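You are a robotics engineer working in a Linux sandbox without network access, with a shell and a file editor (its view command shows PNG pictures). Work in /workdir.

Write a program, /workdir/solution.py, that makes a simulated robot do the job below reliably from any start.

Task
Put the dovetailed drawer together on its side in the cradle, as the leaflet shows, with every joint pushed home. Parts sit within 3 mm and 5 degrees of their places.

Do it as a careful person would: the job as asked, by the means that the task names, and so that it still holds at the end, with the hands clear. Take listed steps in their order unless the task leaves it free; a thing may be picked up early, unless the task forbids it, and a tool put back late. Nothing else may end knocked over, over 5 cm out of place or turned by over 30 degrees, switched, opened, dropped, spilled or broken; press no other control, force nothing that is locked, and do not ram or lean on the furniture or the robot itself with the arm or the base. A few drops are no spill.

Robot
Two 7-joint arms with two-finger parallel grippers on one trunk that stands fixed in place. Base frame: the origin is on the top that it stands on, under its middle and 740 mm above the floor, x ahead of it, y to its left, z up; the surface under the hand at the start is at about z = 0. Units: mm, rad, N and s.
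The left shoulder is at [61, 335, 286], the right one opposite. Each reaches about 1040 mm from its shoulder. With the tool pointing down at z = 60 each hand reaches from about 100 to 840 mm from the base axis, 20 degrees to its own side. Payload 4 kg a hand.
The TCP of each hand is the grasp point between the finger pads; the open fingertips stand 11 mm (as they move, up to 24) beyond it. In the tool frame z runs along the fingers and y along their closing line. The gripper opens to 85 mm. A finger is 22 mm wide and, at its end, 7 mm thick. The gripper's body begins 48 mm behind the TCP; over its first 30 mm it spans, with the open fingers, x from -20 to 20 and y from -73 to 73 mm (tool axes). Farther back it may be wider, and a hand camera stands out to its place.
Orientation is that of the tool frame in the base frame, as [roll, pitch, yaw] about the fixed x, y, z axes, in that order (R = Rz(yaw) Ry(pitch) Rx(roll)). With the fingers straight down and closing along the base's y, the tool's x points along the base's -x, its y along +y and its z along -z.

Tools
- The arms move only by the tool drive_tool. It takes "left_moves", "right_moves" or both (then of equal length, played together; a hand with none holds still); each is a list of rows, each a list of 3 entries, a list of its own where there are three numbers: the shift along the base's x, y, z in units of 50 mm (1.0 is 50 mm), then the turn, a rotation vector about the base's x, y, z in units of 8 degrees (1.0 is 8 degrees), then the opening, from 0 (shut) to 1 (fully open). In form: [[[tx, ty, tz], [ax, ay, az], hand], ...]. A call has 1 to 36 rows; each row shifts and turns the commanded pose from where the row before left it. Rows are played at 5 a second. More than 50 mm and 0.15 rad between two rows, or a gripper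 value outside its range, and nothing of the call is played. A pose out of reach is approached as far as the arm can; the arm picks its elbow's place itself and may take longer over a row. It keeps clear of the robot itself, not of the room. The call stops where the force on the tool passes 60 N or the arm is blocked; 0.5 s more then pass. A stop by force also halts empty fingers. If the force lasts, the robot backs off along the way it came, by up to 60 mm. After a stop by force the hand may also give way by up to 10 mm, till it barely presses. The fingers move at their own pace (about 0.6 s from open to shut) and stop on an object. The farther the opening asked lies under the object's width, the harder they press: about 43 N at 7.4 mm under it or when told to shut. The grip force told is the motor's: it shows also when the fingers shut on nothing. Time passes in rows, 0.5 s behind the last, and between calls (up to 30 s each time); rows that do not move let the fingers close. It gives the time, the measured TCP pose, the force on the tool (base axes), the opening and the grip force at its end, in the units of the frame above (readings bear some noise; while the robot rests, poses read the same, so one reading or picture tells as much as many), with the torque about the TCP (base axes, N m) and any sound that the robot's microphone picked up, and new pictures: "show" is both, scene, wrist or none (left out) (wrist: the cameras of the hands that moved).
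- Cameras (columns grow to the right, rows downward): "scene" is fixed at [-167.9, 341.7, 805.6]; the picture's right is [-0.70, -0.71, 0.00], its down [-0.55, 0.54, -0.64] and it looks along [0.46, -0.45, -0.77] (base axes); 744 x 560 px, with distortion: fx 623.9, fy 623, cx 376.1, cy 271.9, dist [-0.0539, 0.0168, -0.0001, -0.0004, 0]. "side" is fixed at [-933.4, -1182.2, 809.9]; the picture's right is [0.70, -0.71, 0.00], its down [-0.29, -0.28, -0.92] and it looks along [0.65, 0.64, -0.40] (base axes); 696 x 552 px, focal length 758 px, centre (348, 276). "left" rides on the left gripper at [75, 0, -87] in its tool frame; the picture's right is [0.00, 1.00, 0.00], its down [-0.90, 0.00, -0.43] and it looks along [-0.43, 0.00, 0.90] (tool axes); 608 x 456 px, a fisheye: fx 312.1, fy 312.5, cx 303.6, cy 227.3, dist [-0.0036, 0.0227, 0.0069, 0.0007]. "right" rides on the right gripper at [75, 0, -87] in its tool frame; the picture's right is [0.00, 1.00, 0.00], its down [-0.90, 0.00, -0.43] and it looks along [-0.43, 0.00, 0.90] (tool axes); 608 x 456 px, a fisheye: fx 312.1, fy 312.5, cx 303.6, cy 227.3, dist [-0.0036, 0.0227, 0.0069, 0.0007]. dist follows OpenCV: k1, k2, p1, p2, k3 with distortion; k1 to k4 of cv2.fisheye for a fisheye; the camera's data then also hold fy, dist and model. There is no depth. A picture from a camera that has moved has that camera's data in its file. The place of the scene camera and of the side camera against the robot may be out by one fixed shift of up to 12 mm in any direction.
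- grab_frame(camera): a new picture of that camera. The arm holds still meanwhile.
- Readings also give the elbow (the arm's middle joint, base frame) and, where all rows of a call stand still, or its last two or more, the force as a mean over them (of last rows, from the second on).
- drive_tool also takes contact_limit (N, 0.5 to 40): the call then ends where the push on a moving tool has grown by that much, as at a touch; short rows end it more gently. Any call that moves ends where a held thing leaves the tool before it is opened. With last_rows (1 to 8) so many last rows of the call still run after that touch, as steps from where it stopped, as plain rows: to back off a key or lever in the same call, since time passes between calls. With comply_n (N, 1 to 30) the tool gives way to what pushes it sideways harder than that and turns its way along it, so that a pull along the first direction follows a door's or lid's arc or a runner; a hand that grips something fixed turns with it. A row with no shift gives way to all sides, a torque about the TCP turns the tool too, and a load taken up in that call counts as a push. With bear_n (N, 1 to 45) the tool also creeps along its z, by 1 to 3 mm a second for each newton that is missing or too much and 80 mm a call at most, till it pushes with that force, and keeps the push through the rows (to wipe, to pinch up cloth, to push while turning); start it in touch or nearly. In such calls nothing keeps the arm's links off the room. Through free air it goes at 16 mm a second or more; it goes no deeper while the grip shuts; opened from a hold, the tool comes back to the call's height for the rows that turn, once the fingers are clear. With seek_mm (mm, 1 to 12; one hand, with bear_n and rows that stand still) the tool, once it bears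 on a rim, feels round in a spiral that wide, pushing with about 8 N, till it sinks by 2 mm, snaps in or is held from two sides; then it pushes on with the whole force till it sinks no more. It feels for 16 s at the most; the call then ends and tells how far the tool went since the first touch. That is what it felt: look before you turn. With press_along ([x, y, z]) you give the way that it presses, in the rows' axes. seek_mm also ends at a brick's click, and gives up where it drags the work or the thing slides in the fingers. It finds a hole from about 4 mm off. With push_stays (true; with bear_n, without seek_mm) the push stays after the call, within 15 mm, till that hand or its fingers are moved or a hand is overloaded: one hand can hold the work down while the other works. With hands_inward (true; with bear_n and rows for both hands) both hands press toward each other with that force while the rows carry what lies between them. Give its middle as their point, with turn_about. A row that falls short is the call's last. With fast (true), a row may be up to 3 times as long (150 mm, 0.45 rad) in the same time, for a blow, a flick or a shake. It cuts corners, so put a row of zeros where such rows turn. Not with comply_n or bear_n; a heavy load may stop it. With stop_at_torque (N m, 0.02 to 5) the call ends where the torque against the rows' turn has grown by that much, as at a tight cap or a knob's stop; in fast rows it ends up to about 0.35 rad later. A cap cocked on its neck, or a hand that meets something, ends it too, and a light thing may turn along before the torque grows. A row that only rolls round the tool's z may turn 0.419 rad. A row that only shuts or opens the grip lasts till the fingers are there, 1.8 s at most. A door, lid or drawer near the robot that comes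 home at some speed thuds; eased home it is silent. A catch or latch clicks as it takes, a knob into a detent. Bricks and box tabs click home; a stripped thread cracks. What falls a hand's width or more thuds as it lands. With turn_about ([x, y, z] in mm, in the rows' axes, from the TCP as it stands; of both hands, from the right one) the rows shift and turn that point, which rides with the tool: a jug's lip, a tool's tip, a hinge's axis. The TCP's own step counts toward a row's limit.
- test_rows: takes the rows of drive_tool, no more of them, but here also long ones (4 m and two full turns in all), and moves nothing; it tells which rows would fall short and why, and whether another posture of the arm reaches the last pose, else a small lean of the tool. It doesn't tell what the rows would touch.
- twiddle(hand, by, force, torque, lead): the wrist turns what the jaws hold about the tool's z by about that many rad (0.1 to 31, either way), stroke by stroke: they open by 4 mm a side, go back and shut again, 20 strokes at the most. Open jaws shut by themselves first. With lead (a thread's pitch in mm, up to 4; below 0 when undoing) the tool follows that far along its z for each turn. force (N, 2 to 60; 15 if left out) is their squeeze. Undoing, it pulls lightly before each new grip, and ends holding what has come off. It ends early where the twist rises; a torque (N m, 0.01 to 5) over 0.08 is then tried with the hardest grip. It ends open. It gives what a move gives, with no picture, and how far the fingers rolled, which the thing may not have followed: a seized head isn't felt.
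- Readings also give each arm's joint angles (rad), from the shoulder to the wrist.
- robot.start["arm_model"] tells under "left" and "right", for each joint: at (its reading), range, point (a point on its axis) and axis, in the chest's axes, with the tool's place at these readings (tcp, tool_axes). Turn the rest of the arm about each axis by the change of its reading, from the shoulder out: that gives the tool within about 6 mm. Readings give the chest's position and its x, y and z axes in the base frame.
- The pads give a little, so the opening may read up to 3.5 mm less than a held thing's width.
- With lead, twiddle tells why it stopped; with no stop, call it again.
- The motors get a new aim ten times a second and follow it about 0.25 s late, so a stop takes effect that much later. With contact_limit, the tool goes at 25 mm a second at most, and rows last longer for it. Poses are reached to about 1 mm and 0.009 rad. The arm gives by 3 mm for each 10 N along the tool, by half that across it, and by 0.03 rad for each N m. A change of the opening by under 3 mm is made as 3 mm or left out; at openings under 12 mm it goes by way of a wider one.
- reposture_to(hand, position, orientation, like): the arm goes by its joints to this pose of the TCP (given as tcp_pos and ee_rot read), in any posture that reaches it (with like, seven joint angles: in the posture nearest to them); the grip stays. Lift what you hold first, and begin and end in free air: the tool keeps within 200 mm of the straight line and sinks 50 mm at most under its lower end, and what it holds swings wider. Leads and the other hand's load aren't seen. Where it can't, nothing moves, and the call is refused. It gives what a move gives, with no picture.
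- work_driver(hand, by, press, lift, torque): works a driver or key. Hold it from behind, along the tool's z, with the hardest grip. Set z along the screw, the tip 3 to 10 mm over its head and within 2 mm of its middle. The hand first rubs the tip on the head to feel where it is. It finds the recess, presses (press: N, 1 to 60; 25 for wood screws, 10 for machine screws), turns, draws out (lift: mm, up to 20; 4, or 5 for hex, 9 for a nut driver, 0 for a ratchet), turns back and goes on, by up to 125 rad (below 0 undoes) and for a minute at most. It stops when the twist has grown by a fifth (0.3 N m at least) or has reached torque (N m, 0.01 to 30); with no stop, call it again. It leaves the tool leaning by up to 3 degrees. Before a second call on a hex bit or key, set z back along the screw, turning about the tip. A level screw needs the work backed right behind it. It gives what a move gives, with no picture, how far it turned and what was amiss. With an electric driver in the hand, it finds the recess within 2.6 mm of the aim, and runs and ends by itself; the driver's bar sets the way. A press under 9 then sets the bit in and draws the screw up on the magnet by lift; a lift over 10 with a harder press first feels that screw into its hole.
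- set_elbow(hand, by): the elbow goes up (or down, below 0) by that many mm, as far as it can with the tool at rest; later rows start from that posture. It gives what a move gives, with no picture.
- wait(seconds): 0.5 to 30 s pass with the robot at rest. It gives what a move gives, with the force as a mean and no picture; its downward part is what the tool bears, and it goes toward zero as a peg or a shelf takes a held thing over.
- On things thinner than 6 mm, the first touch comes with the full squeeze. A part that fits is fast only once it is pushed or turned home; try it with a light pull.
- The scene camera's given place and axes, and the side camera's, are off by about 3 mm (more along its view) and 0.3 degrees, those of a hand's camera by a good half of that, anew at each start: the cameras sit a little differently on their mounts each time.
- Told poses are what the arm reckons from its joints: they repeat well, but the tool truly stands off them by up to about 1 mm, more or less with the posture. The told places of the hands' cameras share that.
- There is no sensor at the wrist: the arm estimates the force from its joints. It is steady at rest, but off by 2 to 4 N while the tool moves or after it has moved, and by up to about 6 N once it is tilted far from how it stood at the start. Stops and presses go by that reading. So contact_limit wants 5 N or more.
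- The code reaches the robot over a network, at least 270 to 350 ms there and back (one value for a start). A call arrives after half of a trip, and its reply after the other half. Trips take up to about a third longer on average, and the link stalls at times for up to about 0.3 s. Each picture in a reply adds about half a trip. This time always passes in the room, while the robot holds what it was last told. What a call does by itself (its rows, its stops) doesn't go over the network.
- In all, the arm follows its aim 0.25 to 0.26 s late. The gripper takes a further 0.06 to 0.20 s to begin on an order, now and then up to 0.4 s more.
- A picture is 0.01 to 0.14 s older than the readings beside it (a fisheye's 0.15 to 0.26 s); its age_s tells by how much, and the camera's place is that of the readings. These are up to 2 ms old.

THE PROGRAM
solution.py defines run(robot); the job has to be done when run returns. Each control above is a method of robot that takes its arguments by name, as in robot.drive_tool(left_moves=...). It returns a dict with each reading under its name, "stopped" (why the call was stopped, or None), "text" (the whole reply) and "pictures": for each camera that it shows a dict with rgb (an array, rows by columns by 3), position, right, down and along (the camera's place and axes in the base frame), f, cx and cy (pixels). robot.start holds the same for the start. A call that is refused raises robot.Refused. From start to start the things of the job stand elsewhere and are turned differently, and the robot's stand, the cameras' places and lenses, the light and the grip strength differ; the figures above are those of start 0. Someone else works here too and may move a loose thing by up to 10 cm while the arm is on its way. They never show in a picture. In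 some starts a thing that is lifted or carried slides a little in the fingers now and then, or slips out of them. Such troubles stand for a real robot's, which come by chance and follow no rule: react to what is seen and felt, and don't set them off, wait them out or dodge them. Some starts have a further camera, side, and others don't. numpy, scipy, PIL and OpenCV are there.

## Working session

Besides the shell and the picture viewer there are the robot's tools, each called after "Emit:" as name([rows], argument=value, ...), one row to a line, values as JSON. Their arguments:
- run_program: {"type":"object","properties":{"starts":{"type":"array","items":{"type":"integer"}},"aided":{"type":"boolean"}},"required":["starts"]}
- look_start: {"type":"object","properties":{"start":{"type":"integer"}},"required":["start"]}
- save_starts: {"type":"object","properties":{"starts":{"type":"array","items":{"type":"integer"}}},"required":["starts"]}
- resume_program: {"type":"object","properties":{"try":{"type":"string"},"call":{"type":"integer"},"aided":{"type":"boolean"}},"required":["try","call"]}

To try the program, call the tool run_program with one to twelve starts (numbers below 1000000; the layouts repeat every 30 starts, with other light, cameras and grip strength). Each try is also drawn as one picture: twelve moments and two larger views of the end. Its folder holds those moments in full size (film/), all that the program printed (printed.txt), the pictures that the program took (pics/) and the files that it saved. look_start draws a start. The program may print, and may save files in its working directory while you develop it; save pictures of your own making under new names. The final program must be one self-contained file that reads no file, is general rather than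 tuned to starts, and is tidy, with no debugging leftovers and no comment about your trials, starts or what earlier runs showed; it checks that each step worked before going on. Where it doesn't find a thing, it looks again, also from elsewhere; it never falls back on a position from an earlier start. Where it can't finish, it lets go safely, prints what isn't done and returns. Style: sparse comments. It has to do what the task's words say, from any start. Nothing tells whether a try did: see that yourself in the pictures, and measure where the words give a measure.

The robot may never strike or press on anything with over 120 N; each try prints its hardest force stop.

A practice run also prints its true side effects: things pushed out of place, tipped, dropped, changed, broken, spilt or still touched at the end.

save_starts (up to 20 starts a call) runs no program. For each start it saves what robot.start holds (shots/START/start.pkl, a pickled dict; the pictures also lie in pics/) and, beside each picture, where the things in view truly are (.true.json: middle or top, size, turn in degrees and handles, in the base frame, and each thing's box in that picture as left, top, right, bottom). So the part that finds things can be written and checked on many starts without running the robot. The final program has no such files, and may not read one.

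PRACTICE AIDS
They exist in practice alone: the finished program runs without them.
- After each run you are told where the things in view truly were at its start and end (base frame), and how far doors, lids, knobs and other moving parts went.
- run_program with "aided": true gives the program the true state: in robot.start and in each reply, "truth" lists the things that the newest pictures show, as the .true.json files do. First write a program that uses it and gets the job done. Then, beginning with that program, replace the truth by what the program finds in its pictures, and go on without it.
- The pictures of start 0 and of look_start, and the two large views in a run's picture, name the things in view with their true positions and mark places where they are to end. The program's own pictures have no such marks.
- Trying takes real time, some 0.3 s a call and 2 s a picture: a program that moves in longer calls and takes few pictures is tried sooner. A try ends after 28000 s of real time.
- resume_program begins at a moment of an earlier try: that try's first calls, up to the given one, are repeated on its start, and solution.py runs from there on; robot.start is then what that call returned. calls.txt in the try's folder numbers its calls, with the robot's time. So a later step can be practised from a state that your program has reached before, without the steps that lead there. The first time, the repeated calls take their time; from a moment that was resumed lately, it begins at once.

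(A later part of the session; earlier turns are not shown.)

Emit:
run_program(starts=[285,315,294,324,283,313,270,271,272,273,274,275], aided=true)

```text
start 285: the program ran to its end; ended at 1086 s after 352 calls; force stops 0; side effects: none; picture: runs/048_start285/film.png
truly, at the start (base frame, mm): drawer front middle [179.0, -68.0, 15.0], turned -88.0 degrees; drawer back middle [347.0, 141.0, 68.0], turned -30.0 degrees; drawer bottom middle [321.0, -186.0, 60.0], turned 6.0 degrees; divider middle [260.0, 190.0, 60.0], turned -30.0 degrees; divider middle [304.0, 165.0, 60.0], turned -30.0 degrees; upper drawer side middle [404.0, -409.0, 14.0], turned -123.0 degrees; drawer leaflet middle [633.0, -171.0, 133.0], turned -88.0 degrees; panel block middle [321.0, -189.0, 15.0], turned -84.0 degrees; slotted block middle [282.0, 178.0, 15.0], turned -30.0 degrees; carton leaflet middle [631.0, 305.0, 133.0], turned 90.0 degrees; board rest middle [329.0, -344.0, 7.0], turned -106.0 degrees; slim diamond middle [470.0, 325.0, 10.0], turned -83.0 degrees; slim diamond middle [375.0, 372.0, 10.0], turned -86.0 degrees; slim diamond middle [280.0, 325.0, 10.0], turned -96.0 degrees; lower drawer side middle [320.0, -30.0, 15.0], turned -90.0 degrees; slim diamond middle [470.0, 420.0, 10.0], turned -99.0 degrees
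truly, at the end (base frame, mm): drawer front middle [320.0, 70.0, 69.0], turned -90.0 degrees; drawer back middle [319.0, -118.0, 69.0], turned -90.0 degrees; drawer bottom middle [338.0, -28.0, 69.0], turned 90.0 degrees; divider middle [313.0, -57.0, 69.0], turned -90.0 degrees; divider middle [313.0, -1.0, 69.0], turned -90.0 degrees; upper drawer side middle [319.0, -28.0, 123.0], turned -90.0 degrees; slim diamond middle [280.0, 420.0, 10.0], turned -82.0 degrees; slim diamond middle [375.0, 372.0, 10.0], turned -86.0 degrees; slim diamond middle [280.0, 325.0, 10.0], turned -96.0 degrees; ten-sided frame middle [335.0, 600.0, 12.0], turned -90.0 degrees; slim diamond middle [470.0, 420.0, 10.0], turned -99.0 degrees; board rest middle [329.0, -344.0, 7.0], turned -107.0 degrees; slim diamond middle [470.0, 325.0, 10.0], turned -83.0 degrees; slotted block middle [281.0, 178.0, 15.0], turned -30.0 degrees
Setback: the front didn't stay where it was put.
The drawer is together.
fitted [1, 1, 1, 1, 1, 1] calls 352 views 94

start 315: the program ran to its end; ended at 845 s after 268 calls; force stops 0; side effects: none; picture: runs/048_start315/film.png
truly, at the start (base frame, mm): drawer front middle [179.0, -68.0, 15.0], turned -88.0 degrees; drawer back middle [347.0, 141.0, 68.0], turned -30.0 degrees; drawer bottom middle [321.0, -186.0, 60.0], turned 6.0 degrees; divider middle [260.0, 190.0, 60.0], turned -30.0 degrees; divider middle [304.0, 165.0, 60.0], turned -30.0 degrees; upper drawer side middle [404.0, -409.0, 14.0], turned -123.0 degrees; drawer leaflet middle [633.0, -171.0, 133.0], turned -88.0 degrees; slotted block middle [282.0, 178.0, 15.0], turned -30.0 degrees; lower drawer side middle [320.0, -30.0, 15.0], turned -90.0 degrees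; panel block middle [321.0, -189.0, 15.0], turned -84.0 degrees; carton leaflet middle [631.0, 305.0, 133.0], turned 90.0 degrees; slim diamond middle [470.0, 325.0, 10.0], turned -83.0 degrees; board rest middle [329.0, -344.0, 7.0], turned -106.0 degrees; slim diamond middle [375.0, 372.0, 10.0], turned -86.0 degrees; slim diamond middle [280.0, 325.0, 10.0], turned -96.0 degrees; slim diamond middle [470.0, 420.0, 10.0], turned -99.0 degrees
truly, at the end (base frame, mm): drawer front middle [319.0, 69.0, 69.0], turned -90.0 degrees; drawer back middle [319.0, -120.0, 69.0], turned -90.0 degrees; drawer bottom middle [338.0, -30.0, 69.0], turned -90.0 degrees; divider middle [313.0, -58.0, 69.0], turned -90.0 degrees; divider middle [313.0, -2.0, 69.0], turned -90.0 degrees; upper drawer side middle [319.0, -30.0, 123.0], turned -90.0 degrees; slim diamond middle [280.0, 420.0, 10.0], turned -82.0 degrees; slim diamond middle [375.0, 372.0, 10.0], turned -86.0 degrees; slim diamond middle [280.0, 325.0, 10.0], turned -96.0 degrees; ten-sided frame middle [335.0, 600.0, 12.0], turned -90.0 degrees; slim diamond middle [470.0, 420.0, 10.0], turned -99.0 degrees; board rest middle [329.0, -344.0, 7.0], turned -107.0 degrees; slim diamond middle [470.0, 325.0, 10.0], turned -83.0 degrees; slotted block middle [283.0, 177.0, 15.0], turned -30.0 degrees
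The drawer is together.
fitted [1, 1, 1, 1, 1, 1] calls 268 views 71

start 294: the program ran to its end; ended at 1270 s after 371 calls; force stops 0; side effects: none; picture: runs/048_start294/film.png
truly, at the start (base frame, mm): drawer front middle [226.0, 173.0, 28.0], turned -138.0 degrees; drawer back middle [422.0, 209.0, 68.0], turned -5.0 degrees; drawer bottom middle [401.0, -194.0, 60.0], turned 19.0 degrees; divider middle [322.0, 218.0, 60.0], turned -5.0 degrees; divider middle [372.0, 213.0, 60.0], turned -5.0 degrees; upper drawer side middle [434.0, -375.0, 18.0], turned 47.0 degrees; panel block middle [402.0, -196.0, 15.0], turned -71.0 degrees; carton leaflet middle [631.0, 305.0, 133.0], turned 90.0 degrees; slim diamond middle [470.0, 325.0, 10.0], turned -83.0 degrees; drawer leaflet middle [637.0, -141.0, 133.0], turned -90.0 degrees; slim diamond middle [375.0, 372.0, 10.0], turned -86.0 degrees; slotted block middle [347.0, 215.0, 15.0], turned -5.0 degrees; slim diamond middle [470.0, 420.0, 10.0], turned -99.0 degrees; board rest middle [370.0, -325.0, 7.0], turned -90.0 degrees; lower drawer side middle [320.0, -30.0, 15.0], turned -90.0 degrees; slim diamond middle [280.0, 325.0, 10.0], turned -96.0 degrees
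truly, at the end (base frame, mm): drawer front middle [320.0, 69.0, 69.0], turned -90.0 degrees; drawer back middle [319.0, -120.0, 69.0], turned -90.0 degrees; drawer bottom middle [338.0, -30.0, 69.0], turned 90.0 degrees; divider middle [314.0, -58.0, 69.0], turned -90.0 degrees; divider middle [314.0, -2.0, 69.0], turned -90.0 degrees; upper drawer side middle [319.0, -30.0, 123.0], turned -90.0 degrees; slim diamond middle [280.0, 420.0, 10.0], turned -82.0 degrees; slim diamond middle [375.0, 372.0, 10.0], turned -86.0 degrees; slim diamond middle [280.0, 325.0, 10.0], turned -96.0 degrees; ten-sided frame middle [335.0, 600.0, 12.0], turned -90.0 degrees; slim diamond middle [470.0, 420.0, 10.0], turned -99.0 degrees; slim diamond middle [470.0, 325.0, 10.0], turned -83.0 degrees; board rest middle [366.0, -323.0, 7.0], turned -89.0 degrees; slotted block middle [347.0, 215.0, 15.0], turned -5.0 degrees
Setback: the front slipped out of the fingers.
Setback: the front didn't stay where it was put.
Setback: the front slipped out of the fingers.
The first divider stands askew; setting it right.
The drawer is together.
fitted [1, 1, 1, 1, 1, 1] calls 371 views 112

start 324: the program ran to its end; ended at 1009 s after 315 calls; force stops 0; side effects: none; picture: runs/048_start324/film.png
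truly, at the start (base frame, mm): drawer front middle [226.0, 173.0, 28.0], turned -138.0 degrees; drawer back middle [422.0, 209.0, 68.0], turned -5.0 degrees; drawer bottom middle [401.0, -194.0, 60.0], turned 19.0 degrees; divider middle [322.0, 218.0, 60.0], turned -5.0 degrees; divider middle [372.0, 213.0, 60.0], turned -5.0 degrees; upper drawer side middle [434.0, -375.0, 18.0], turned 47.0 degrees; panel block middle [402.0, -196.0, 15.0], turned -71.0 degrees; drawer leaflet middle [637.0, -141.0, 133.0], turned -90.0 degrees; lower drawer side middle [320.0, -30.0, 15.0], turned -90.0 degrees; slotted block middle [347.0, 215.0, 15.0], turned -5.0 degrees; board rest middle [370.0, -325.0, 7.0], turned -90.0 degrees; slim diamond middle [470.0, 325.0, 10.0], turned -83.0 degrees; carton leaflet middle [631.0, 305.0, 133.0], turned 90.0 degrees; slim diamond middle [375.0, 372.0, 10.0], turned -86.0 degrees; slim diamond middle [280.0, 325.0, 10.0], turned -96.0 degrees; slim diamond middle [470.0, 420.0, 10.0], turned -99.0 degrees
truly, at the end (base frame, mm): drawer front middle [319.0, 69.0, 69.0], turned -90.0 degrees; drawer back middle [320.0, -119.0, 69.0], turned -90.0 degrees; drawer bottom middle [339.0, -29.0, 69.0], turned 90.0 degrees; divider middle [314.0, -2.0, 69.0], turned -90.0 degrees; divider middle [314.0, -58.0, 69.0], turned -90.0 degrees; upper drawer side middle [320.0, -30.0, 123.0], turned -90.0 degrees; slim diamond middle [280.0, 420.0, 10.0], turned -82.0 degrees; slim diamond middle [375.0, 372.0, 10.0], turned -86.0 degrees; slim diamond middle [280.0, 325.0, 10.0], turned -96.0 degrees; ten-sided frame middle [335.0, 600.0, 12.0], turned -90.0 degrees; slim diamond middle [470.0, 420.0, 10.0], turned -99.0 degrees; slim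 diamond middle [470.0, 325.0, 10.0], turned -83.0 degrees; board rest middle [368.0, -323.0, 7.0], turned -89.0 degrees; slotted block middle [347.0, 215.0, 15.0], turned -5.0 degrees
Setback: the front isn't where it was seen.
The drawer is together.
fitted [1, 1, 1, 1, 1, 1] calls 315 views 83

start 283: the program ran to its end; ended at 2457 s after 770 calls; force stops 0; side effects: none; picture: runs/048_start283/film.png
truly, at the start (base frame, mm): drawer front middle [474.0, -68.0, 15.0], turned -72.0 degrees; drawer back middle [374.0, 145.0, 68.0], turned 25.0 degrees; drawer bottom middle [282.0, -236.0, 60.0], turned -6.0 degrees; divider middle [283.0, 103.0, 60.0], turned 25.0 degrees; divider middle [329.0, 124.0, 60.0], turned 25.0 degrees; upper drawer side middle [390.0, -462.0, 9.0], turned -82.0 degrees; drawer leaflet middle [612.0, -293.0, 133.0], turned -84.0 degrees; carton leaflet middle [631.0, 255.0, 133.0], turned 90.0 degrees; slotted block middle [306.0, 113.0, 15.0], turned 25.0 degrees; slim diamond middle [470.0, 275.0, 10.0], turned -83.0 degrees; board rest middle [370.0, -375.0, 7.0], turned -90.0 degrees; slim diamond middle [375.0, 322.0, 10.0], turned -86.0 degrees; slim diamond middle [280.0, 275.0, 10.0], turned -96.0 degrees; panel block middle [282.0, -239.0, 15.0], turned -96.0 degrees; lower drawer side middle [320.0, -80.0, 15.0], turned -90.0 degrees; slim diamond middle [470.0, 370.0, 10.0], turned -99.0 degrees
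truly, at the end (base frame, mm): drawer front middle [321.0, 20.0, 69.0], turned -90.0 degrees; drawer back middle [320.0, -168.0, 69.0], turned -90.0 degrees; drawer bottom middle [340.0, -79.0, 69.0], turned -90.0 degrees; divider middle [315.0, -107.0, 69.0], turned 90.0 degrees; divider middle [315.0, -51.0, 69.0], turned -90.0 degrees; upper drawer side middle [321.0, -79.0, 123.0], turned -90.0 degrees; slim diamond middle [280.0, 370.0, 10.0], turned -82.0 degrees; ten-sided frame middle [335.0, 550.0, 12.0], turned -90.0 degrees; slim diamond middle [375.0, 322.0, 10.0], turned -86.0 degrees; board rest middle [370.0, -375.0, 7.0], turned -90.0 degrees; slim diamond middle [280.0, 275.0, 10.0], turned -96.0 degrees; slim diamond middle [470.0, 370.0, 10.0], turned -99.0 degrees; panel block middle [280.0, -271.0, 15.0], turned -109.0 degrees; slim diamond middle [470.0, 275.0, 10.0], turned -83.0 degrees
Setback: the front slipped out of the fingers.
Setback: the bottom doesn't go home.
Setback: the bottom didn't stay where it was put.
The back isn't home.
Setback: the back slipped out of the fingers.
The front isn't home.
Setback: the front isn't where it was seen.
Setback: the front doesn't go home.
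Setback: the back isn't where it was seen.
The front stands askew; setting it right.
The drawer is together.
fitted [1, 1, 1, 1, 1, 1] calls 770 views 212

start 313: the program ran to its end; ended at 3822 s after 830 calls; force stops 0; side effects: none; picture: runs/048_start313/film.png
truly, at the start (base frame, mm): drawer front middle [474.0, -68.0, 15.0], turned -72.0 degrees; drawer back middle [374.0, 145.0, 68.0], turned 25.0 degrees; drawer bottom middle [282.0, -236.0, 60.0], turned -6.0 degrees; divider middle [283.0, 103.0, 60.0], turned 25.0 degrees; divider middle [329.0, 124.0, 60.0], turned 25.0 degrees; upper drawer side middle [390.0, -462.0, 9.0], turned -82.0 degrees; drawer leaflet middle [612.0, -293.0, 133.0], turned -84.0 degrees; board rest middle [370.0, -375.0, 7.0], turned -90.0 degrees; panel block middle [282.0, -239.0, 15.0], turned -96.0 degrees; slotted block middle [306.0, 113.0, 15.0], turned 25.0 degrees; carton leaflet middle [631.0, 255.0, 133.0], turned 90.0 degrees; slim diamond middle [470.0, 275.0, 10.0], turned -83.0 degrees; lower drawer side middle [320.0, -80.0, 15.0], turned -90.0 degrees; slim diamond middle [375.0, 322.0, 10.0], turned -86.0 degrees; slim diamond middle [280.0, 275.0, 10.0], turned -96.0 degrees; slim diamond middle [470.0, 370.0, 10.0], turned -99.0 degrees
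truly, at the end (base frame, mm): drawer front middle [321.0, 19.0, 69.0], turned -90.0 degrees; drawer back middle [320.0, -170.0, 69.0], turned -90.0 degrees; drawer bottom middle [339.0, -80.0, 69.0], turned -90.0 degrees; divider middle [315.0, -108.0, 69.0], turned 90.0 degrees; divider middle [315.0, -53.0, 69.0], turned -90.0 degrees; upper drawer side middle [249.0, -79.0, 11.0], turned -91.0 degrees; slim diamond middle [280.0, 370.0, 10.0], turned -82.0 degrees; ten-sided frame middle [335.0, 550.0, 12.0], turned -90.0 degrees; slim diamond middle [375.0, 322.0, 10.0], turned -86.0 degrees; board rest middle [370.0, -375.0, 7.0], turned -90.0 degrees; slim diamond middle [280.0, 275.0, 10.0], turned -96.0 degrees; slim diamond middle [470.0, 370.0, 10.0], turned -99.0 degrees; slim diamond middle [470.0, 275.0, 10.0], turned -83.0 degrees; panel block middle [282.0, -239.0, 15.0], turned -96.0 degrees
Setback: the upper side slipped out of the fingers.
Setback: there is no way to take hold of the upper side.
Setback: there is no way to take hold of the upper side.
Setback: there is no way to take hold of the upper side.
Setback: there is no way to take hold of the upper side.
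Setback: there is no way to take hold of the upper side.
Setback: there is no way to take hold of the upper side.
Setback: there is no way to take hold of the upper side.
The first divider isn't home.
Setback: there is no way to take hold of the upper side.
Setback: there is no way to take hold of the upper side.
Setback: there is no way to take hold of the upper side.
Setback: there is no way to take hold of the upper side.
Setback: there is no way to take hold of the upper side.
Setback: there is no way to take hold of the upper side.
Setback: there is no way to take hold of the upper side.
Setback: there is no way to take hold of the upper side.
Setback: there is no way to take hold of the upper side.
The first divider isn't home.
Setback: there is no way to take hold of the upper side.
Setback: there is no way to take hold of the upper side.
Setback: there is no way to take hold of the upper side.
The first divider isn't home.
Setback: there is no way to take hold of the upper side.
Not done: upper side.
fitted [1, 1, 1, 1, 1, 0] calls 830 views 346

start 270: the program ran to its end; ended at 814 s after 294 calls; force stops 0; side effects: none; picture: runs/048_start270/film.png
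truly, at the start (base frame, mm): drawer front middle [370.0, 121.0, 60.0], turned 49.0 degrees; drawer back middle [241.0, 146.0, 68.0], turned 3.0 degrees; drawer bottom middle [256.0, -271.0, 60.0], turned 20.0 degrees; divider middle [141.0, 141.0, 60.0], turned 3.0 degrees; divider middle [191.0, 143.0, 60.0], turned 3.0 degrees; upper drawer side middle [172.0, -435.0, 6.0], turned 102.0 degrees; drawer leaflet middle [533.0, -220.0, 133.0], turned -97.0 degrees; carton leaflet middle [531.0, 255.0, 133.0], turned 90.0 degrees; slim diamond middle [370.0, 275.0, 10.0], turned -83.0 degrees; panel block middle [256.0, -273.0, 15.0], turned -70.0 degrees; slim diamond middle [370.0, 370.0, 10.0], turned -99.0 degrees; slim diamond middle [275.0, 322.0, 10.0], turned -86.0 degrees; slotted block middle [166.0, 142.0, 15.0], turned 3.0 degrees; lower drawer side middle [220.0, -80.0, 15.0], turned -90.0 degrees; board rest middle [270.0, -375.0, 7.0], turned -90.0 degrees; slim diamond middle [180.0, 275.0, 10.0], turned -96.0 degrees
truly, at the end (base frame, mm): drawer front middle [219.0, 17.0, 69.0], turned -90.0 degrees; drawer back middle [220.0, -170.0, 69.0], turned -90.0 degrees; drawer bottom middle [239.0, -81.0, 69.0], turned 90.0 degrees; divider middle [214.0, -109.0, 69.0], turned -90.0 degrees; divider middle [213.0, -54.0, 69.0], turned -90.0 degrees; upper drawer side middle [220.0, -81.0, 123.0], turned -90.0 degrees; slim diamond middle [370.0, 370.0, 10.0], turned -99.0 degrees; ten-sided frame middle [235.0, 550.0, 12.0], turned -90.0 degrees; slim diamond middle [275.0, 322.0, 10.0], turned -86.0 degrees; slim diamond middle [180.0, 370.0, 10.0], turned -82.0 degrees; board rest middle [270.0, -375.0, 7.0], turned -90.0 degrees; slim diamond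 middle [370.0, 275.0, 10.0], turned -83.0 degrees; slim diamond middle [180.0, 275.0, 10.0], turned -96.0 degrees; carton leaflet middle [531.0, 255.0, 133.0], turned 90.0 degrees; panel block middle [256.0, -273.0, 15.0], turned -70.0 degrees; parquetry leaflet middle [539.0, 710.0, 133.0], turned -90.0 degrees
The second divider stands askew; setting it right.
The drawer is together.
fitted [1, 1, 1, 1, 1, 1] calls 294 views 65

start 271: the program ran to its end; ended at 1079 s after 388 calls; force stops 0; side effects: none; picture: runs/048_start271/film.png
truly, at the start (base frame, mm): drawer front middle [184.0, 120.0, 60.0], turned -105.0 degrees; drawer back middle [458.0, 223.0, 68.0], turned -7.0 degrees; drawer bottom middle [307.0, -101.0, 60.0], turned 15.0 degrees; divider middle [359.0, 234.0, 60.0], turned -7.0 degrees; divider middle [409.0, 228.0, 60.0], turned -7.0 degrees; upper drawer side middle [218.0, -283.0, 15.0], turned -113.0 degrees; drawer leaflet middle [577.0, -86.0, 133.0], turned -89.0 degrees; slotted block middle [384.0, 231.0, 15.0], turned -7.0 degrees; panel block middle [308.0, -103.0, 15.0], turned -75.0 degrees; board rest middle [290.0, -229.0, 7.0], turned -116.0 degrees; lower drawer side middle [320.0, 70.0, 15.0], turned -90.0 degrees; slim diamond middle [470.0, 425.0, 10.0], turned -83.0 degrees; slim diamond middle [280.0, 425.0, 10.0], turned -96.0 degrees; slim diamond middle [375.0, 472.0, 10.0], turned -86.0 degrees; carton leaflet middle [631.0, 405.0, 133.0], turned 90.0 degrees; slim diamond middle [470.0, 520.0, 10.0], turned -99.0 degrees
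truly, at the end (base frame, mm): drawer front middle [321.0, 168.0, 69.0], turned -90.0 degrees; drawer back middle [321.0, -20.0, 69.0], turned -90.0 degrees; drawer bottom middle [340.0, 69.0, 69.0], turned 90.0 degrees; divider middle [316.0, 97.0, 69.0], turned -90.0 degrees; divider middle [315.0, 41.0, 69.0], turned -90.0 degrees; upper drawer side middle [321.0, 70.0, 123.0], turned -90.0 degrees; slim diamond middle [280.0, 425.0, 10.0], turned -96.0 degrees; slim diamond middle [280.0, 520.0, 10.0], turned -82.0 degrees; slim diamond middle [375.0, 472.0, 10.0], turned -86.0 degrees; slim diamond middle [470.0, 425.0, 10.0], turned -83.0 degrees; slim diamond middle [470.0, 520.0, 10.0], turned -99.0 degrees; slotted block middle [384.0, 231.0, 15.0], turned -7.0 degrees; ten-sided frame middle [335.0, 700.0, 12.0], turned -90.0 degrees; carton leaflet middle [631.0, 405.0, 133.0], turned 90.0 degrees
Setback: the back slipped out of the fingers.
The first divider isn't home.
Setback: the upper side doesn't sit in the fingers as planned.
Setback: the upper side slipped out of the fingers.
The drawer is together.
fitted [1, 1, 1, 1, 1, 1] calls 388 views 108

start 272: the program ran to its end; ended at 1188 s after 338 calls; force stops 0; side effects: none; picture: runs/048_start272/film.png
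truly, at the start (base frame, mm): drawer front middle [139.0, 143.0, 60.0], turned -131.0 degrees; drawer back middle [428.0, 287.0, 68.0], turned 9.0 degrees; drawer bottom middle [252.0, -154.0, 60.0], turned 9.0 degrees; divider middle [330.0, 271.0, 60.0], turned 9.0 degrees; divider middle [379.0, 279.0, 60.0], turned 9.0 degrees; upper drawer side middle [290.0, -347.0, 10.0], turned 93.0 degrees; carton leaflet middle [631.0, 355.0, 133.0], turned 90.0 degrees; drawer leaflet middle [604.0, -215.0, 133.0], turned -92.0 degrees; slim diamond middle [470.0, 375.0, 10.0], turned -83.0 degrees; lower drawer side middle [320.0, 20.0, 15.0], turned -90.0 degrees; slim diamond middle [470.0, 470.0, 10.0], turned -99.0 degrees; slotted block middle [354.0, 275.0, 15.0], turned 9.0 degrees; slim diamond middle [375.0, 422.0, 10.0], turned -86.0 degrees; panel block middle [252.0, -157.0, 15.0], turned -81.0 degrees; slim diamond middle [280.0, 375.0, 10.0], turned -96.0 degrees; slim diamond middle [280.0, 470.0, 10.0], turned -82.0 degrees
truly, at the end (base frame, mm): drawer front middle [319.0, 119.0, 69.0], turned -90.0 degrees; drawer back middle [320.0, -70.0, 69.0], turned -90.0 degrees; drawer bottom middle [339.0, 20.0, 69.0], turned -90.0 degrees; divider middle [313.0, 48.0, 69.0], turned -90.0 degrees; divider middle [313.0, -8.0, 69.0], turned -90.0 degrees; upper drawer side middle [320.0, 20.0, 123.0], turned -90.0 degrees; slim diamond middle [280.0, 470.0, 10.0], turned -82.0 degrees; slim diamond middle [280.0, 375.0, 10.0], turned -96.0 degrees; slim diamond middle [375.0, 422.0, 10.0], turned -86.0 degrees; slim diamond middle [470.0, 470.0, 10.0], turned -99.0 degrees; slotted block middle [355.0, 275.0, 15.0], turned 9.0 degrees; slim diamond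 middle [470.0, 375.0, 10.0], turned -83.0 degrees; ten-sided frame middle [335.0, 650.0, 12.0], turned -90.0 degrees; board rest middle [299.0, -290.0, 7.0], turned -124.0 degrees; carton leaflet middle [631.0, 355.0, 133.0], turned 90.0 degrees
Setback: the fingers met something on their way to the upper side.
Setback: the fingers met something on their way to the upper side.
Setback: the fingers met something on their way to the upper side.
The drawer is together.
fitted [1, 1, 1, 1, 1, 1] calls 338 views 104

start 273: the program ran to its end; ended at 992 s after 343 calls; force stops 0; side effects: none; picture: runs/048_start273/film.png
truly, at the start (base frame, mm): drawer front middle [381.0, -50.0, 60.0], turned -161.0 degrees; drawer back middle [418.0, 106.0, 68.0], turned -15.0 degrees; drawer bottom middle [304.0, -286.0, 60.0], turned 7.0 degrees; divider middle [321.0, 133.0, 60.0], turned -15.0 degrees; divider middle [369.0, 119.0, 60.0], turned -15.0 degrees; upper drawer side middle [322.0, -446.0, 19.0], turned -146.0 degrees; drawer leaflet middle [574.0, -258.0, 133.0], turned -90.0 degrees; carton leaflet middle [581.0, 205.0, 133.0], turned 90.0 degrees; board rest middle [277.0, -451.0, 7.0], turned -55.0 degrees; panel block middle [304.0, -284.0, 15.0], turned -83.0 degrees; slotted block middle [345.0, 126.0, 15.0], turned -15.0 degrees; slim diamond middle [420.0, 225.0, 10.0], turned -83.0 degrees; knob pack middle [800.0, -40.0, 16.0], turned -176.0 degrees; slim diamond middle [420.0, 320.0, 10.0], turned -99.0 degrees; lower drawer side middle [270.0, -130.0, 15.0], turned -90.0 degrees; brown carton left top flap middle [833.0, 110.0, 8.0], turned to 0.0 degrees (shut 90.0, open 0.0)
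truly, at the end (base frame, mm): drawer front middle [270.0, -30.0, 69.0], turned -90.0 degrees; drawer back middle [270.0, -219.0, 69.0], turned -90.0 degrees; drawer bottom middle [289.0, -129.0, 69.0], turned 90.0 degrees; divider middle [264.0, -157.0, 69.0], turned -90.0 degrees; divider middle [263.0, -101.0, 69.0], turned -90.0 degrees; upper drawer side middle [270.0, -129.0, 123.0], turned -90.0 degrees; ten-sided frame middle [285.0, 500.0, 12.0], turned -90.0 degrees; board rest middle [276.0, -451.0, 7.0], turned -55.0 degrees; slim diamond middle [230.0, 320.0, 10.0], turned -82.0 degrees; slim diamond middle [420.0, 320.0, 10.0], turned -99.0 degrees; slim diamond middle [325.0, 272.0, 10.0], turned -86.0 degrees; panel block middle [304.0, -284.0, 15.0], turned -83.0 degrees; slim diamond middle [230.0, 225.0, 10.0], turned -96.0 degrees; slim diamond middle [420.0, 225.0, 10.0], turned -83.0 degrees; broad diamond middle [420.0, 680.0, 10.0], turned -99.0 degrees; parquetry leaflet middle [589.0, 660.0, 133.0], turned -90.0 degrees
truly, parts that move: brown carton left top flap turns from 90 (shut) to 0 (open) degrees: 0 at the start, 0 to 0 on the way, 0 at the end
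The back isn't home.
The drawer is together.
fitted [1, 1, 1, 1, 1, 1] calls 343 views 83

start 274: the program ran to its end; ended at 1093 s after 327 calls; force stops 0; side effects: none; picture: runs/048_start274/film.png
truly, at the start (base frame, mm): drawer front middle [178.0, 190.0, 60.0], turned -143.0 degrees; drawer back middle [439.0, 97.0, 68.0], turned -12.0 degrees; drawer bottom middle [408.0, -249.0, 60.0], turned 13.0 degrees; divider middle [341.0, 117.0, 60.0], turned -12.0 degrees; divider middle [390.0, 107.0, 60.0], turned -12.0 degrees; upper drawer side middle [281.0, -467.0, 6.0], turned 171.0 degrees; drawer leaflet middle [630.0, -275.0, 133.0], turned -90.0 degrees; panel block middle [408.0, -251.0, 15.0], turned -77.0 degrees; slotted block middle [366.0, 112.0, 15.0], turned -12.0 degrees; board rest middle [370.0, -375.0, 7.0], turned -90.0 degrees; slim diamond middle [470.0, 275.0, 10.0], turned -83.0 degrees; carton leaflet middle [631.0, 255.0, 133.0], turned 90.0 degrees; slim diamond middle [375.0, 322.0, 10.0], turned -86.0 degrees; slim diamond middle [280.0, 275.0, 10.0], turned -96.0 degrees; lower drawer side middle [320.0, -80.0, 15.0], turned -90.0 degrees; slim diamond middle [470.0, 370.0, 10.0], turned -99.0 degrees
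truly, at the end (base frame, mm): drawer front middle [319.0, 17.0, 69.0], turned -90.0 degrees; drawer back middle [319.0, -171.0, 69.0], turned -90.0 degrees; drawer bottom middle [338.0, -81.0, 69.0], turned 90.0 degrees; divider middle [314.0, -54.0, 69.0], turned -90.0 degrees; divider middle [313.0, -110.0, 69.0], turned -90.0 degrees; upper drawer side middle [319.0, -81.0, 123.0], turned -90.0 degrees; slim diamond middle [280.0, 370.0, 10.0], turned -82.0 degrees; ten-sided frame middle [335.0, 550.0, 12.0], turned -90.0 degrees; slim diamond middle [375.0, 322.0, 10.0], turned -86.0 degrees; board rest middle [370.0, -375.0, 7.0], turned -90.0 degrees; slim diamond middle [280.0, 275.0, 10.0], turned -96.0 degrees; slim diamond middle [470.0, 370.0, 10.0], turned -99.0 degrees; slim diamond middle [470.0, 275.0, 10.0], turned -83.0 degrees
Setback: the upper side isn't where it was seen.
Setback: the upper side slipped out of the fingers.
The drawer is together.
fitted [1, 1, 1, 1, 1, 1] calls 327 views 95

start 275: the program ran to its end; ended at 692 s after 218 calls; force stops 0; side effects: none; picture: runs/048_start275/film.png
truly, at the start (base frame, mm): drawer front middle [326.0, -24.0, 60.0], turned -123.0 degrees; drawer back middle [356.0, 266.0, 68.0], turned -10.0 degrees; drawer bottom middle [222.0, -159.0, 60.0], turned 30.0 degrees; divider middle [257.0, 282.0, 60.0], turned -10.0 degrees; divider middle [306.0, 274.0, 60.0], turned -10.0 degrees; upper drawer side middle [303.0, -353.0, 15.0], turned -128.0 degrees; carton leaflet middle [531.0, 355.0, 133.0], turned 90.0 degrees; drawer leaflet middle [528.0, -106.0, 133.0], turned -89.0 degrees; slim diamond middle [370.0, 375.0, 10.0], turned -83.0 degrees; panel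 block middle [223.0, -161.0, 15.0], turned -60.0 degrees; board rest middle [270.0, -275.0, 7.0], turned -90.0 degrees; slotted block middle [282.0, 278.0, 15.0], turned -10.0 degrees; slim diamond middle [370.0, 470.0, 10.0], turned -99.0 degrees; slim diamond middle [275.0, 422.0, 10.0], turned -86.0 degrees; brown carton left top flap middle [783.0, 260.0, 8.0], turned to 0.0 degrees (shut 90.0, open 0.0); brown carton front top flap middle [779.0, 290.0, 2.0], turned to 0.0 degrees (shut 90.0, open 0.0)
truly, at the end (base frame, mm): drawer front middle [219.0, 119.0, 69.0], turned -90.0 degrees; drawer back middle [219.0, -69.0, 69.0], turned -90.0 degrees; drawer bottom middle [238.0, 20.0, 69.0], turned 90.0 degrees; divider middle [213.0, 48.0, 69.0], turned 90.0 degrees; divider middle [213.0, -8.0, 69.0], turned -90.0 degrees; upper drawer side middle [219.0, 20.0, 123.0], turned -90.0 degrees; slim diamond middle [275.0, 422.0, 10.0], turned -86.0 degrees; slim diamond middle [370.0, 470.0, 10.0], turned -99.0 degrees; slim diamond middle [370.0, 375.0, 10.0], turned -83.0 degrees; slim diamond middle [180.0, 470.0, 10.0], turned -82.0 degrees; slim diamond middle [180.0, 375.0, 10.0], turned -96.0 degrees; carton leaflet middle [531.0, 355.0, 133.0], turned 90.0 degrees; slotted block middle [281.0, 278.0, 15.0], turned -9.0 degrees; ten-sided frame middle [235.0, 650.0, 12.0], turned -90.0 degrees; board rest middle [270.0, -275.0, 7.0], turned -90.0 degrees
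truly, parts that move: brown carton left top flap turns from 90 (shut) to 0 (open) degrees: 0 at the start, 0 to 0 on the way, 0 at the end; brown carton front top flap turns from 90 (shut) to 0 (open) degrees: 0 at the start, 0 to 0 on the way, 0 at the end
The drawer is together.
fitted [1, 1, 1, 1, 1, 1] calls 218 views 59
```

```bash
cd /workdir; grep -n "upper\|SETB" runs/048_start313/notes.txt | cut -c1-220 | head -40; ls runs/048_start313/film
```

```text
14:#19 v9 accept upper side ok=True fit=q0.92 c0.96 m0.92 n1926 pose=[388.82 -462.63 10.26 | 34 -10 134]
190:#269 v65 plan upper side hand=right span=56.00 direct=True start=[388.74 -462.96 21.53 | 35 19 -1437] end=[320.42 -80.99 134.81 | -1 -0 -1571]
192:#273 v66 accept upper side ok=True fit=q0.89 c0.97 m0.89 n356 pose=[388.99 -462.18 10.05 | 31 3 134]
193:#273 v66 approach upper side off=[0.23 0.42 -0.22 | -2 14 0]
194:#274 v67 accept upper side ok=True fit=q0.90 c0.97 m0.90 n727 pose=[389.15 -462.18 10.26 | 32 3 134]
195:#274 v67 approach upper side off=[0.15 -0.01 0.21 | 1 -0 -0]
196:#277 v67 grip upper side width=56.00 squeeze=23.00 force=[ 0.6  0.1 -0.6]
197:#279 v68 slip upper side firm=q0.81 n240 x=[-0.5   0.02 -1.56] best=q0.81 n240 bx=[-0.5   0.02 -1.56] moved=False
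199:#282 v69 slip upper side firm=q0.82 n246 x=[ 4.05 -0.13 -9.69] best=q0.82 n246 bx=[ 4.05 -0.13 -9.69] moved=True
200:#282 v69 sight upper side fit=q0.82 n938 x=([-0.13 0.41 -0.31 | 2 -2 -3] [0.02 -0.02 0.10 | -0 0 1])
201:#284 v69 SETBACK the upper side slipped out of the fingers 
213:#307 v80 accept upper side ok=True fit=q0.91 c0.96 m0.91 n1663 pose=[249.20 -79.61 11.65 | 4 -172 -10]
220:#309 v82 SETBACK there is no way to take hold of the upper side 
234:#332 v93 accept upper side ok=True fit=q0.89 c0.96 m0.89 n1771 pose=[249.12 -80.03 11.85 | 3 -177 -10]
241:#335 v95 SETBACK there is no way to take hold of the upper side 
253:#356 v106 accept upper side ok=True fit=q0.90 c0.96 m0.90 n1796 pose=[249.25 -80.11 11.49 | -2 -177 -11]
259:#358 v108 SETBACK there is no way to take hold of the upper side 
272:#380 v119 accept upper side ok=True fit=q0.91 c0.96 m0.91 n1624 pose=[249.17 -79.84 11.69 | 2 -176 -11]
279:#383 v121 SETBACK there is no way to take hold of the upper side 
291:#404 v132 accept upper side ok=True fit=q0.90 c0.96 m0.90 n1455 pose=[249.22 -80.17 11.81 | -1 -171 -10]
297:#406 v134 SETBACK there is no way to take hold of the upper side 
310:#428 v145 accept upper side ok=True fit=q0.89 c0.96 m0.89 n1759 pose=[249.01 -80.15 11.66 | 4 -182 -10]
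317:#431 v147 SETBACK there is no way to take hold of the upper side 
331:#454 v158 accept upper side ok=True fit=q0.90 c0.96 m0.90 n1807 pose=[249.09 -80.01 11.88 | 2 -182 -11]
337:#456 v160 SETBACK there is no way to take hold of the upper side 
351:#479 v171 accept upper side ok=True fit=q0.90 c0.96 m0.90 n1823 pose=[248.89 -80.01 11.45 | 4 -185 -12]
384:#513 v181 SETBACK there is no way to take hold of the upper side 
397:#535 v192 accept upper side ok=True fit=q0.90 c0.96 m0.90 n1808 pose=[248.99 -80.03 11.57 | 6 -179 -12]
403:#537 v194 SETBACK there is no way to take hold of the upper side 
415:#558 v205 accept upper side ok=True fit=q0.90 c0.96 m0.90 n1758 pose=[249.46 -79.85 11.80 | 1 -181 -11]
422:#561 v207 SETBACK there is no way to take hold of the upper side 
435:#583 v218 accept upper side ok=True fit=q0.91 c0.96 m0.91 n1585 pose=[249.23 -79.89 11.55 | 2 -179 -11]
441:#585 v220 SETBACK there is no way to take hold of the upper side 
454:#607 v231 accept upper side ok=True fit=q0.90 c0.96 m0.90 n1469 pose=[248.92 -80.31 11.93 | 2 -172 -10]
460:#609 v233 SETBACK there is no way to take hold of the upper side 
473:#631 v244 accept upper side ok=True fit=q0.90 c0.96 m0.90 n1546 pose=[248.87 -80.19 11.78 | 2 -172 -11]
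479:#633 v246 SETBACK there is no way to take hold of the upper side 
492:#655 v257 accept upper side ok=True fit=q0.91 c0.96 m0.91 n1593 pose=[249.24 -80.18 11.57 | 4 -172 -11]
498:#657 v259 SETBACK there is no way to take hold of the upper side 
510:#678 v270 accept upper side ok=True fit=q0.90 c0.96 m0.90 n1814 pose=[248.71 -80.34 11.68 | 3 -175 -11]
00_0s.png
01_147s.png
02_216s.png
03_376s.png
04_585s.png
05_912s.png
06_1279s.png
07_1761s.png
08_2194s.png
09_2724s.png
10_3186s.png
11_3822s.png
```

View /workdir/runs/048_start313/film.png

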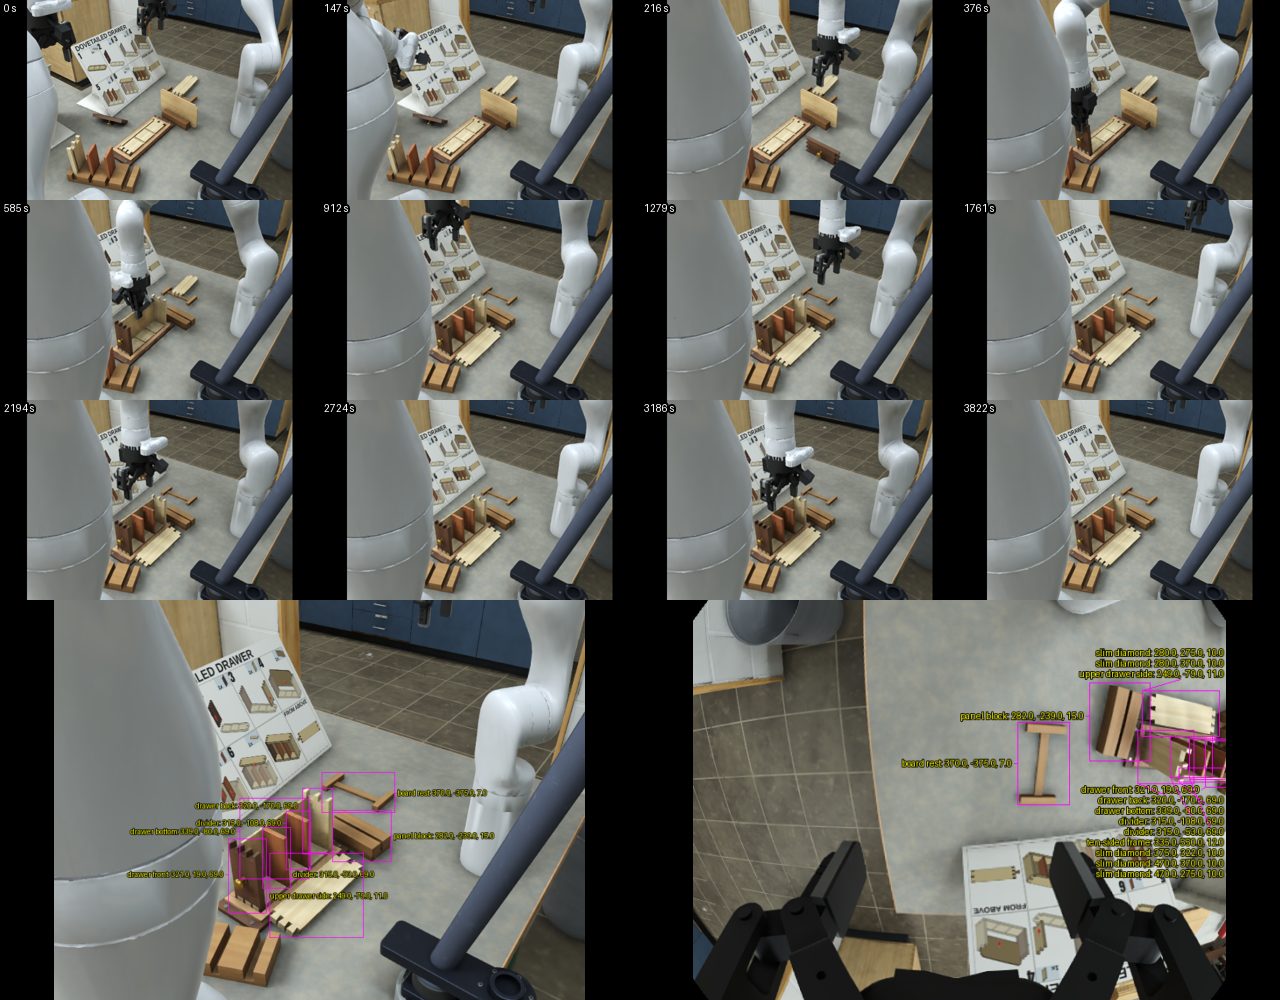

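```bash
cd /workdir; sed -n 1,142p src/a_geom.py; grep -n "class Thing" -A42 src/e_find.py; grep -n "def rests" -A22 src/e_find.py; cat tools/resume.py
```

```text
"""Assembles the dovetailed drawer on its side in the cradle (mm, rad, N)."""
import contextlib
import functools
import heapq
import itertools

import cv2
import numpy as np
from scipy import ndimage
from scipy.spatial import ConvexHull, cKDTree
from scipy.spatial.transform import Rotation

X, Y, Z = np.eye(3)
DEG = np.pi / 180


# ---------------------------------------------------------------- poses

def unit(v):
    return v / (np.linalg.norm(v, axis=-1, keepdims=True) + 1e-12)


def turn(v):
    return cv2.Rodrigues(np.asarray(v, float))[0]


def turn_of(R):
    return Rotation.from_matrix(R).as_rotvec()


def pose(p=(0, 0, 0), R=np.eye(3)):
    T = np.eye(4)
    T[:3, :3], T[:3, 3] = R, p
    return T


def inv(T):
    return pose(-T[:3, :3].T @ T[:3, 3], T[:3, :3].T)


def apply(T, P):
    return np.asarray(P, float) @ T[:3, :3].T + T[:3, 3]


def twist(x):
    return pose(x[:3], turn(x[3:6]))


def twist_of(T):
    return np.r_[T[:3, 3], turn_of(T[:3, :3])]


def shifted(T, d):
    return pose(d) @ T


def angle_between(A, B):
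    return np.linalg.norm(turn_of(A[:3, :3] @ B[:3, :3].T))


def close(A, B, distance, angle):
    return np.linalg.norm((A - B)[:3, 3]) < distance and angle_between(A, B) < angle


def heading(v):
    return np.arctan2(v[1], v[0])


# ---------------------------------------------------------------- solids

def box(x, y, z):
    return np.array(list(itertools.product(x, y, z)), float)


def prism(outline, z):
    return np.array([(x, y, h) for x, y in outline for h in z], float)


class Solid:
    """A union of convex pieces, each given by its corners."""

    def __init__(self, pieces):
        self.pieces = [np.asarray(p, float) for p in pieces]
        self.hulls = [ConvexHull(p) for p in self.pieces]
        faces = [np.unique(np.round(h.equations, 5), axis=0) for h in self.hulls]
        most = max(map(len, faces))
        self.faces = np.array([np.resize(f, (most, 4)) for f in faces], np.float32)
        self.corners = np.vstack(self.pieces)

    def gaps(self, P):
        """Distance (at least) from each point to the solid; negative inside."""
        P = np.asarray(P, np.float32)
        out = np.full(len(P), np.inf, np.float32)
        for f in self.faces:
            np.minimum(out, (f[:, :3] @ P.T + f[:, 3:]).max(0), out=out)
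        return out

    def entry(self, eye, P):
        """Fraction of the way from the eye to each point at which the solid is met."""
        way = (np.asarray(P) - eye).astype(np.float32).T
        first = np.full(len(P), np.inf, np.float32)
        for f in self.faces:
            rate = f[:, :3] @ way
            rate[np.abs(rate) < 1e-6] = 1e-6
            t = -(f[:, :3] @ eye.astype(np.float32) + f[:, 3])[:, None] / rate
            enter = np.where(rate < 0, t, 0).max(0)
            leave = np.where(rate > 0, t, np.inf).min(0)
            np.minimum(first, np.where(enter < leave, enter, np.inf), out=first)
        return first


class Shape(Solid):
    """A solid with sample points along its true edges and on its skin."""

    def __init__(self, pieces, step=2.0, round_pieces=()):
        super().__init__(list(pieces) + list(round_pieces))
        points, along, line = [], [], []
        for corners, hull in zip(pieces, self.hulls):
            for i, others in enumerate(hull.neighbors):
                for j in others[others > i]:
                    if hull.equations[i, :3] @ hull.equations[j, :3] > 0.999:
                        continue
                    a, b = corners[np.intersect1d(hull.simplices[i], hull.simplices[j])]
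                    length = np.linalg.norm(b - a)
                    if length < 2.4:
                        continue
                    n = max(1, int((length - 1) / (step if length > 20 else 0.75 * step)))
                    s = (0.5 + (length - 1) * (np.arange(n) + 0.5) / n) / length
                    points.append(a + s[:, None] * (b - a))
                    along.append(np.tile(unit(b - a), (n, 1)))
                    line.append(np.full(n, len(line)))
        P, T, line = np.vstack(points), np.vstack(along), np.concatenate(line)
        u = unit(np.cross(T, [0.31, 0.57, 0.76]))
        angles = np.arange(24) * np.pi / 12
        ring = np.cos(angles)[:, None, None] * u + np.sin(angles)[:, None, None] * np.cross(T, u)
        outside = self.gaps((P + 0.1 * ring).reshape(-1, 3)).reshape(24, -1) > 1e-4
        keep = (outside.sum(0) > 2) & (np.abs(outside.sum(0) - 12) > 1)
        for i, j in sorted(cKDTree(np.hstack([P, 9 * np.abs(T)])).query_pairs(0.3 * step)):
            if keep[i] and np.linalg.norm(np.cross(P[j] - P[i], T[i])) < 0.05:
                keep[j] = False
        self.points, self.along, self.line = P[keep], T[keep], line[keep]
        self.outward = unit((ring * outside[..., None]).sum(0))[keep]
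80:class Thing:
81-    """paint lists boxes (centre, half sizes, colours) that make up its coarse look; alike are
82-    the half turns that leave it unchanged, unlike those that only its details tell apart."""
83-
84-    def __init__(self, name, shape, paint, alike=(0,), unlike=(0,), home=None, entry=0):
85-        self.name, self.shape, self.paint, self.home, self.entry = name, shape, paint, home, entry
86-        self.alike, self.unlike = [HALF_TURNS[i] for i in alike], [HALF_TURNS[i] for i in unlike]
87-        self.half = np.array(paint[0][1], float)
88-        self.bounds = np.vstack([box(*np.c_[np.subtract(c, h), np.add(c, h)]) for c, h, _ in paint])
89-        self.body = Solid(np.split(self.bounds, len(paint)))
90-        self.core = skin(paint[0][0], np.maximum(0.1, self.half - 4), 8)[0]
91-        self.colours = {c for _, _, colours in paint for c in colours}
92-        self.loose, self.pose, self.fitted, self.askew = home is not None, None, False, False
93-
94-
95-class Search:
96-    """Looks for the poses at which a thing's coarse look covers the most pixels of its colour."""
97-
98-    def __init__(self, thing, views, known):
99-        self.thing, self.views, self.rng = thing, views, np.random.default_rng(0)
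100-        self.maps = []
101-        for view in views:
102-            shares = colour_shares(view)
103-            claims = [(other.colours, outline_mask(view, other.body, view.from_base @ other.pose)) for other in known]
104-            covered = sum((mask for _, mask in claims), np.zeros(shares["grey"].shape)) > 0
105-            maps = []
106-            for _, _, colours in thing.paint:
107-                worth = 0
108-                for colour, share in shares.items():
109-                    claimed = sum((mask for own, mask in claims if colour in own), np.zeros(share.shape)) > 0
110-                    gain = np.where(claimed, 0.15, 1) * colours[colour] if colour in colours else \
111-                        np.where(covered, 0.1, 1) * (-1 if colour == "grey" else -0.3)
112-                    worth = worth + gain * share
113-                maps.append(np.pad(worth.astype(np.float32), 1))
114-            self.maps.append(maps)
115-
116-    def worth(self, k, patch, P):
117-        uv = np.clip((self.views[k].project(P) + 0.5) / 2 + 1, 0, self.views[k].size // 2 + 1).astype(int)
118-        return self.maps[k][patch][uv[..., 1], uv[..., 0]]
119-
120-    def score(self, p, R, step):
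121-        total = np.zeros(len(p))
122-        for patch, (centre, half, _) in enumerate(self.thing.paint):
253:def rests(thing, T):
254-    """Whether a thing stays at this pose on the bare top."""
255-    corners = apply(T, thing.shape.corners)
256-    feet = corners[corners[:, 2] < 4, :2] - T[:2, 3]
257-    return (feet @ [np.cos(COMPASS), np.sin(COMPASS)]).max(0, initial=-9).min() > -2
258-
259-
260-def polish(thing, fit, views, known, hops, flips=True):
261-    """Tries the other ways round in all views, and starts the fit again from poses nearby while it is poor."""
262-    rng, near = np.random.default_rng(0), best_views(fit.pose, views, 4)
263-    for hop in range(hops + 1):
264-        if flips and thing.unlike[1:] and (hop in (0, hops) or fit.merit > SURE):
265-            ways = [refine(thing, fit.pose @ flip, views, known) for flip in thing.unlike]
266-            best = max(ways, key=lambda f: f.evidence + 12 * (f.pose[2, 2] > 0.9) + 60 * rests(thing, f.pose))
267-            fit = fit if best is ways[0] else refine(thing, best.pose, near, known)
268-        if fit.merit > SURE or hop == hops:
269-            return fit
270-        nudge = rng.normal(size=6) * rng.choice([0, 1], 6) * (7, 7, 7, 0.08, 0.08, 0.08)
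271-        other = refine(thing, fit.pose @ twist(nudge * (1 if thing.loose else np.array([1, 1, 0, 0, 0, 1]))), near, known)
272-        if other.merit > fit.merit + 0.05 * (fit.merit > FAIR):
273-            fit = other
274-
275-
"""resume.py RUN VIEW [experiment.py] : builds solution.py that starts from the state logged at that view"""
import sys,pickle,glob,base64
log=pickle.load(open(f'/workdir/runs/{sys.argv[1]}/log.pkl','rb')); i=int(sys.argv[2]); k=log[i][2]
st=dict(things={n:(None if p is None else p.tolist(),f) for n,(p,f) in k['things'].items()},hand=k['hand'],load=k['load'],hold=None if k['hold'] is None else k['hold'].tolist(),
        mounts={e[2]['hand']:e[1]['mount'].tolist() for e in log[:i+1] if e is log[i] or e is not log[0] and e is not log[1]},width=k['width'],extra=k.get('extra'))
src=''.join(open(f).read() for f in sorted(glob.glob('/workdir/src/*.py')))+open('/workdir/tools/x_debug.py').read()
src+='\nSTATE='+repr(st).replace('np.True_','True').replace('np.False_','False')+'''
def begin(job):
    for n,(p,f) in STATE['things'].items(): job.things[n].pose=None if p is None else np.array(p); job.things[n].fitted=f
    for h in job.hands:
        h.mount=np.array(STATE['mounts'].get(h.name,MOUNT))
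        if h.name==STATE['hand']:
            me=h
            if STATE['load']: h.load=job.things[STATE['load']]; h.gripped=h.hold=np.array(STATE['hold']); h.grasp=Grasp(h.hold,h.width,h.width,0); h.opening=0
    job.frame=job.cradle.pose
    return me
'''
src+=open(sys.argv[3]).read() if len(sys.argv)>3 else '\ndef experiment(job,hand): job.work()\n'
open('/workdir/solution.py','w').write(src); print('call',k['call'],k['hand'],k['load'])
```

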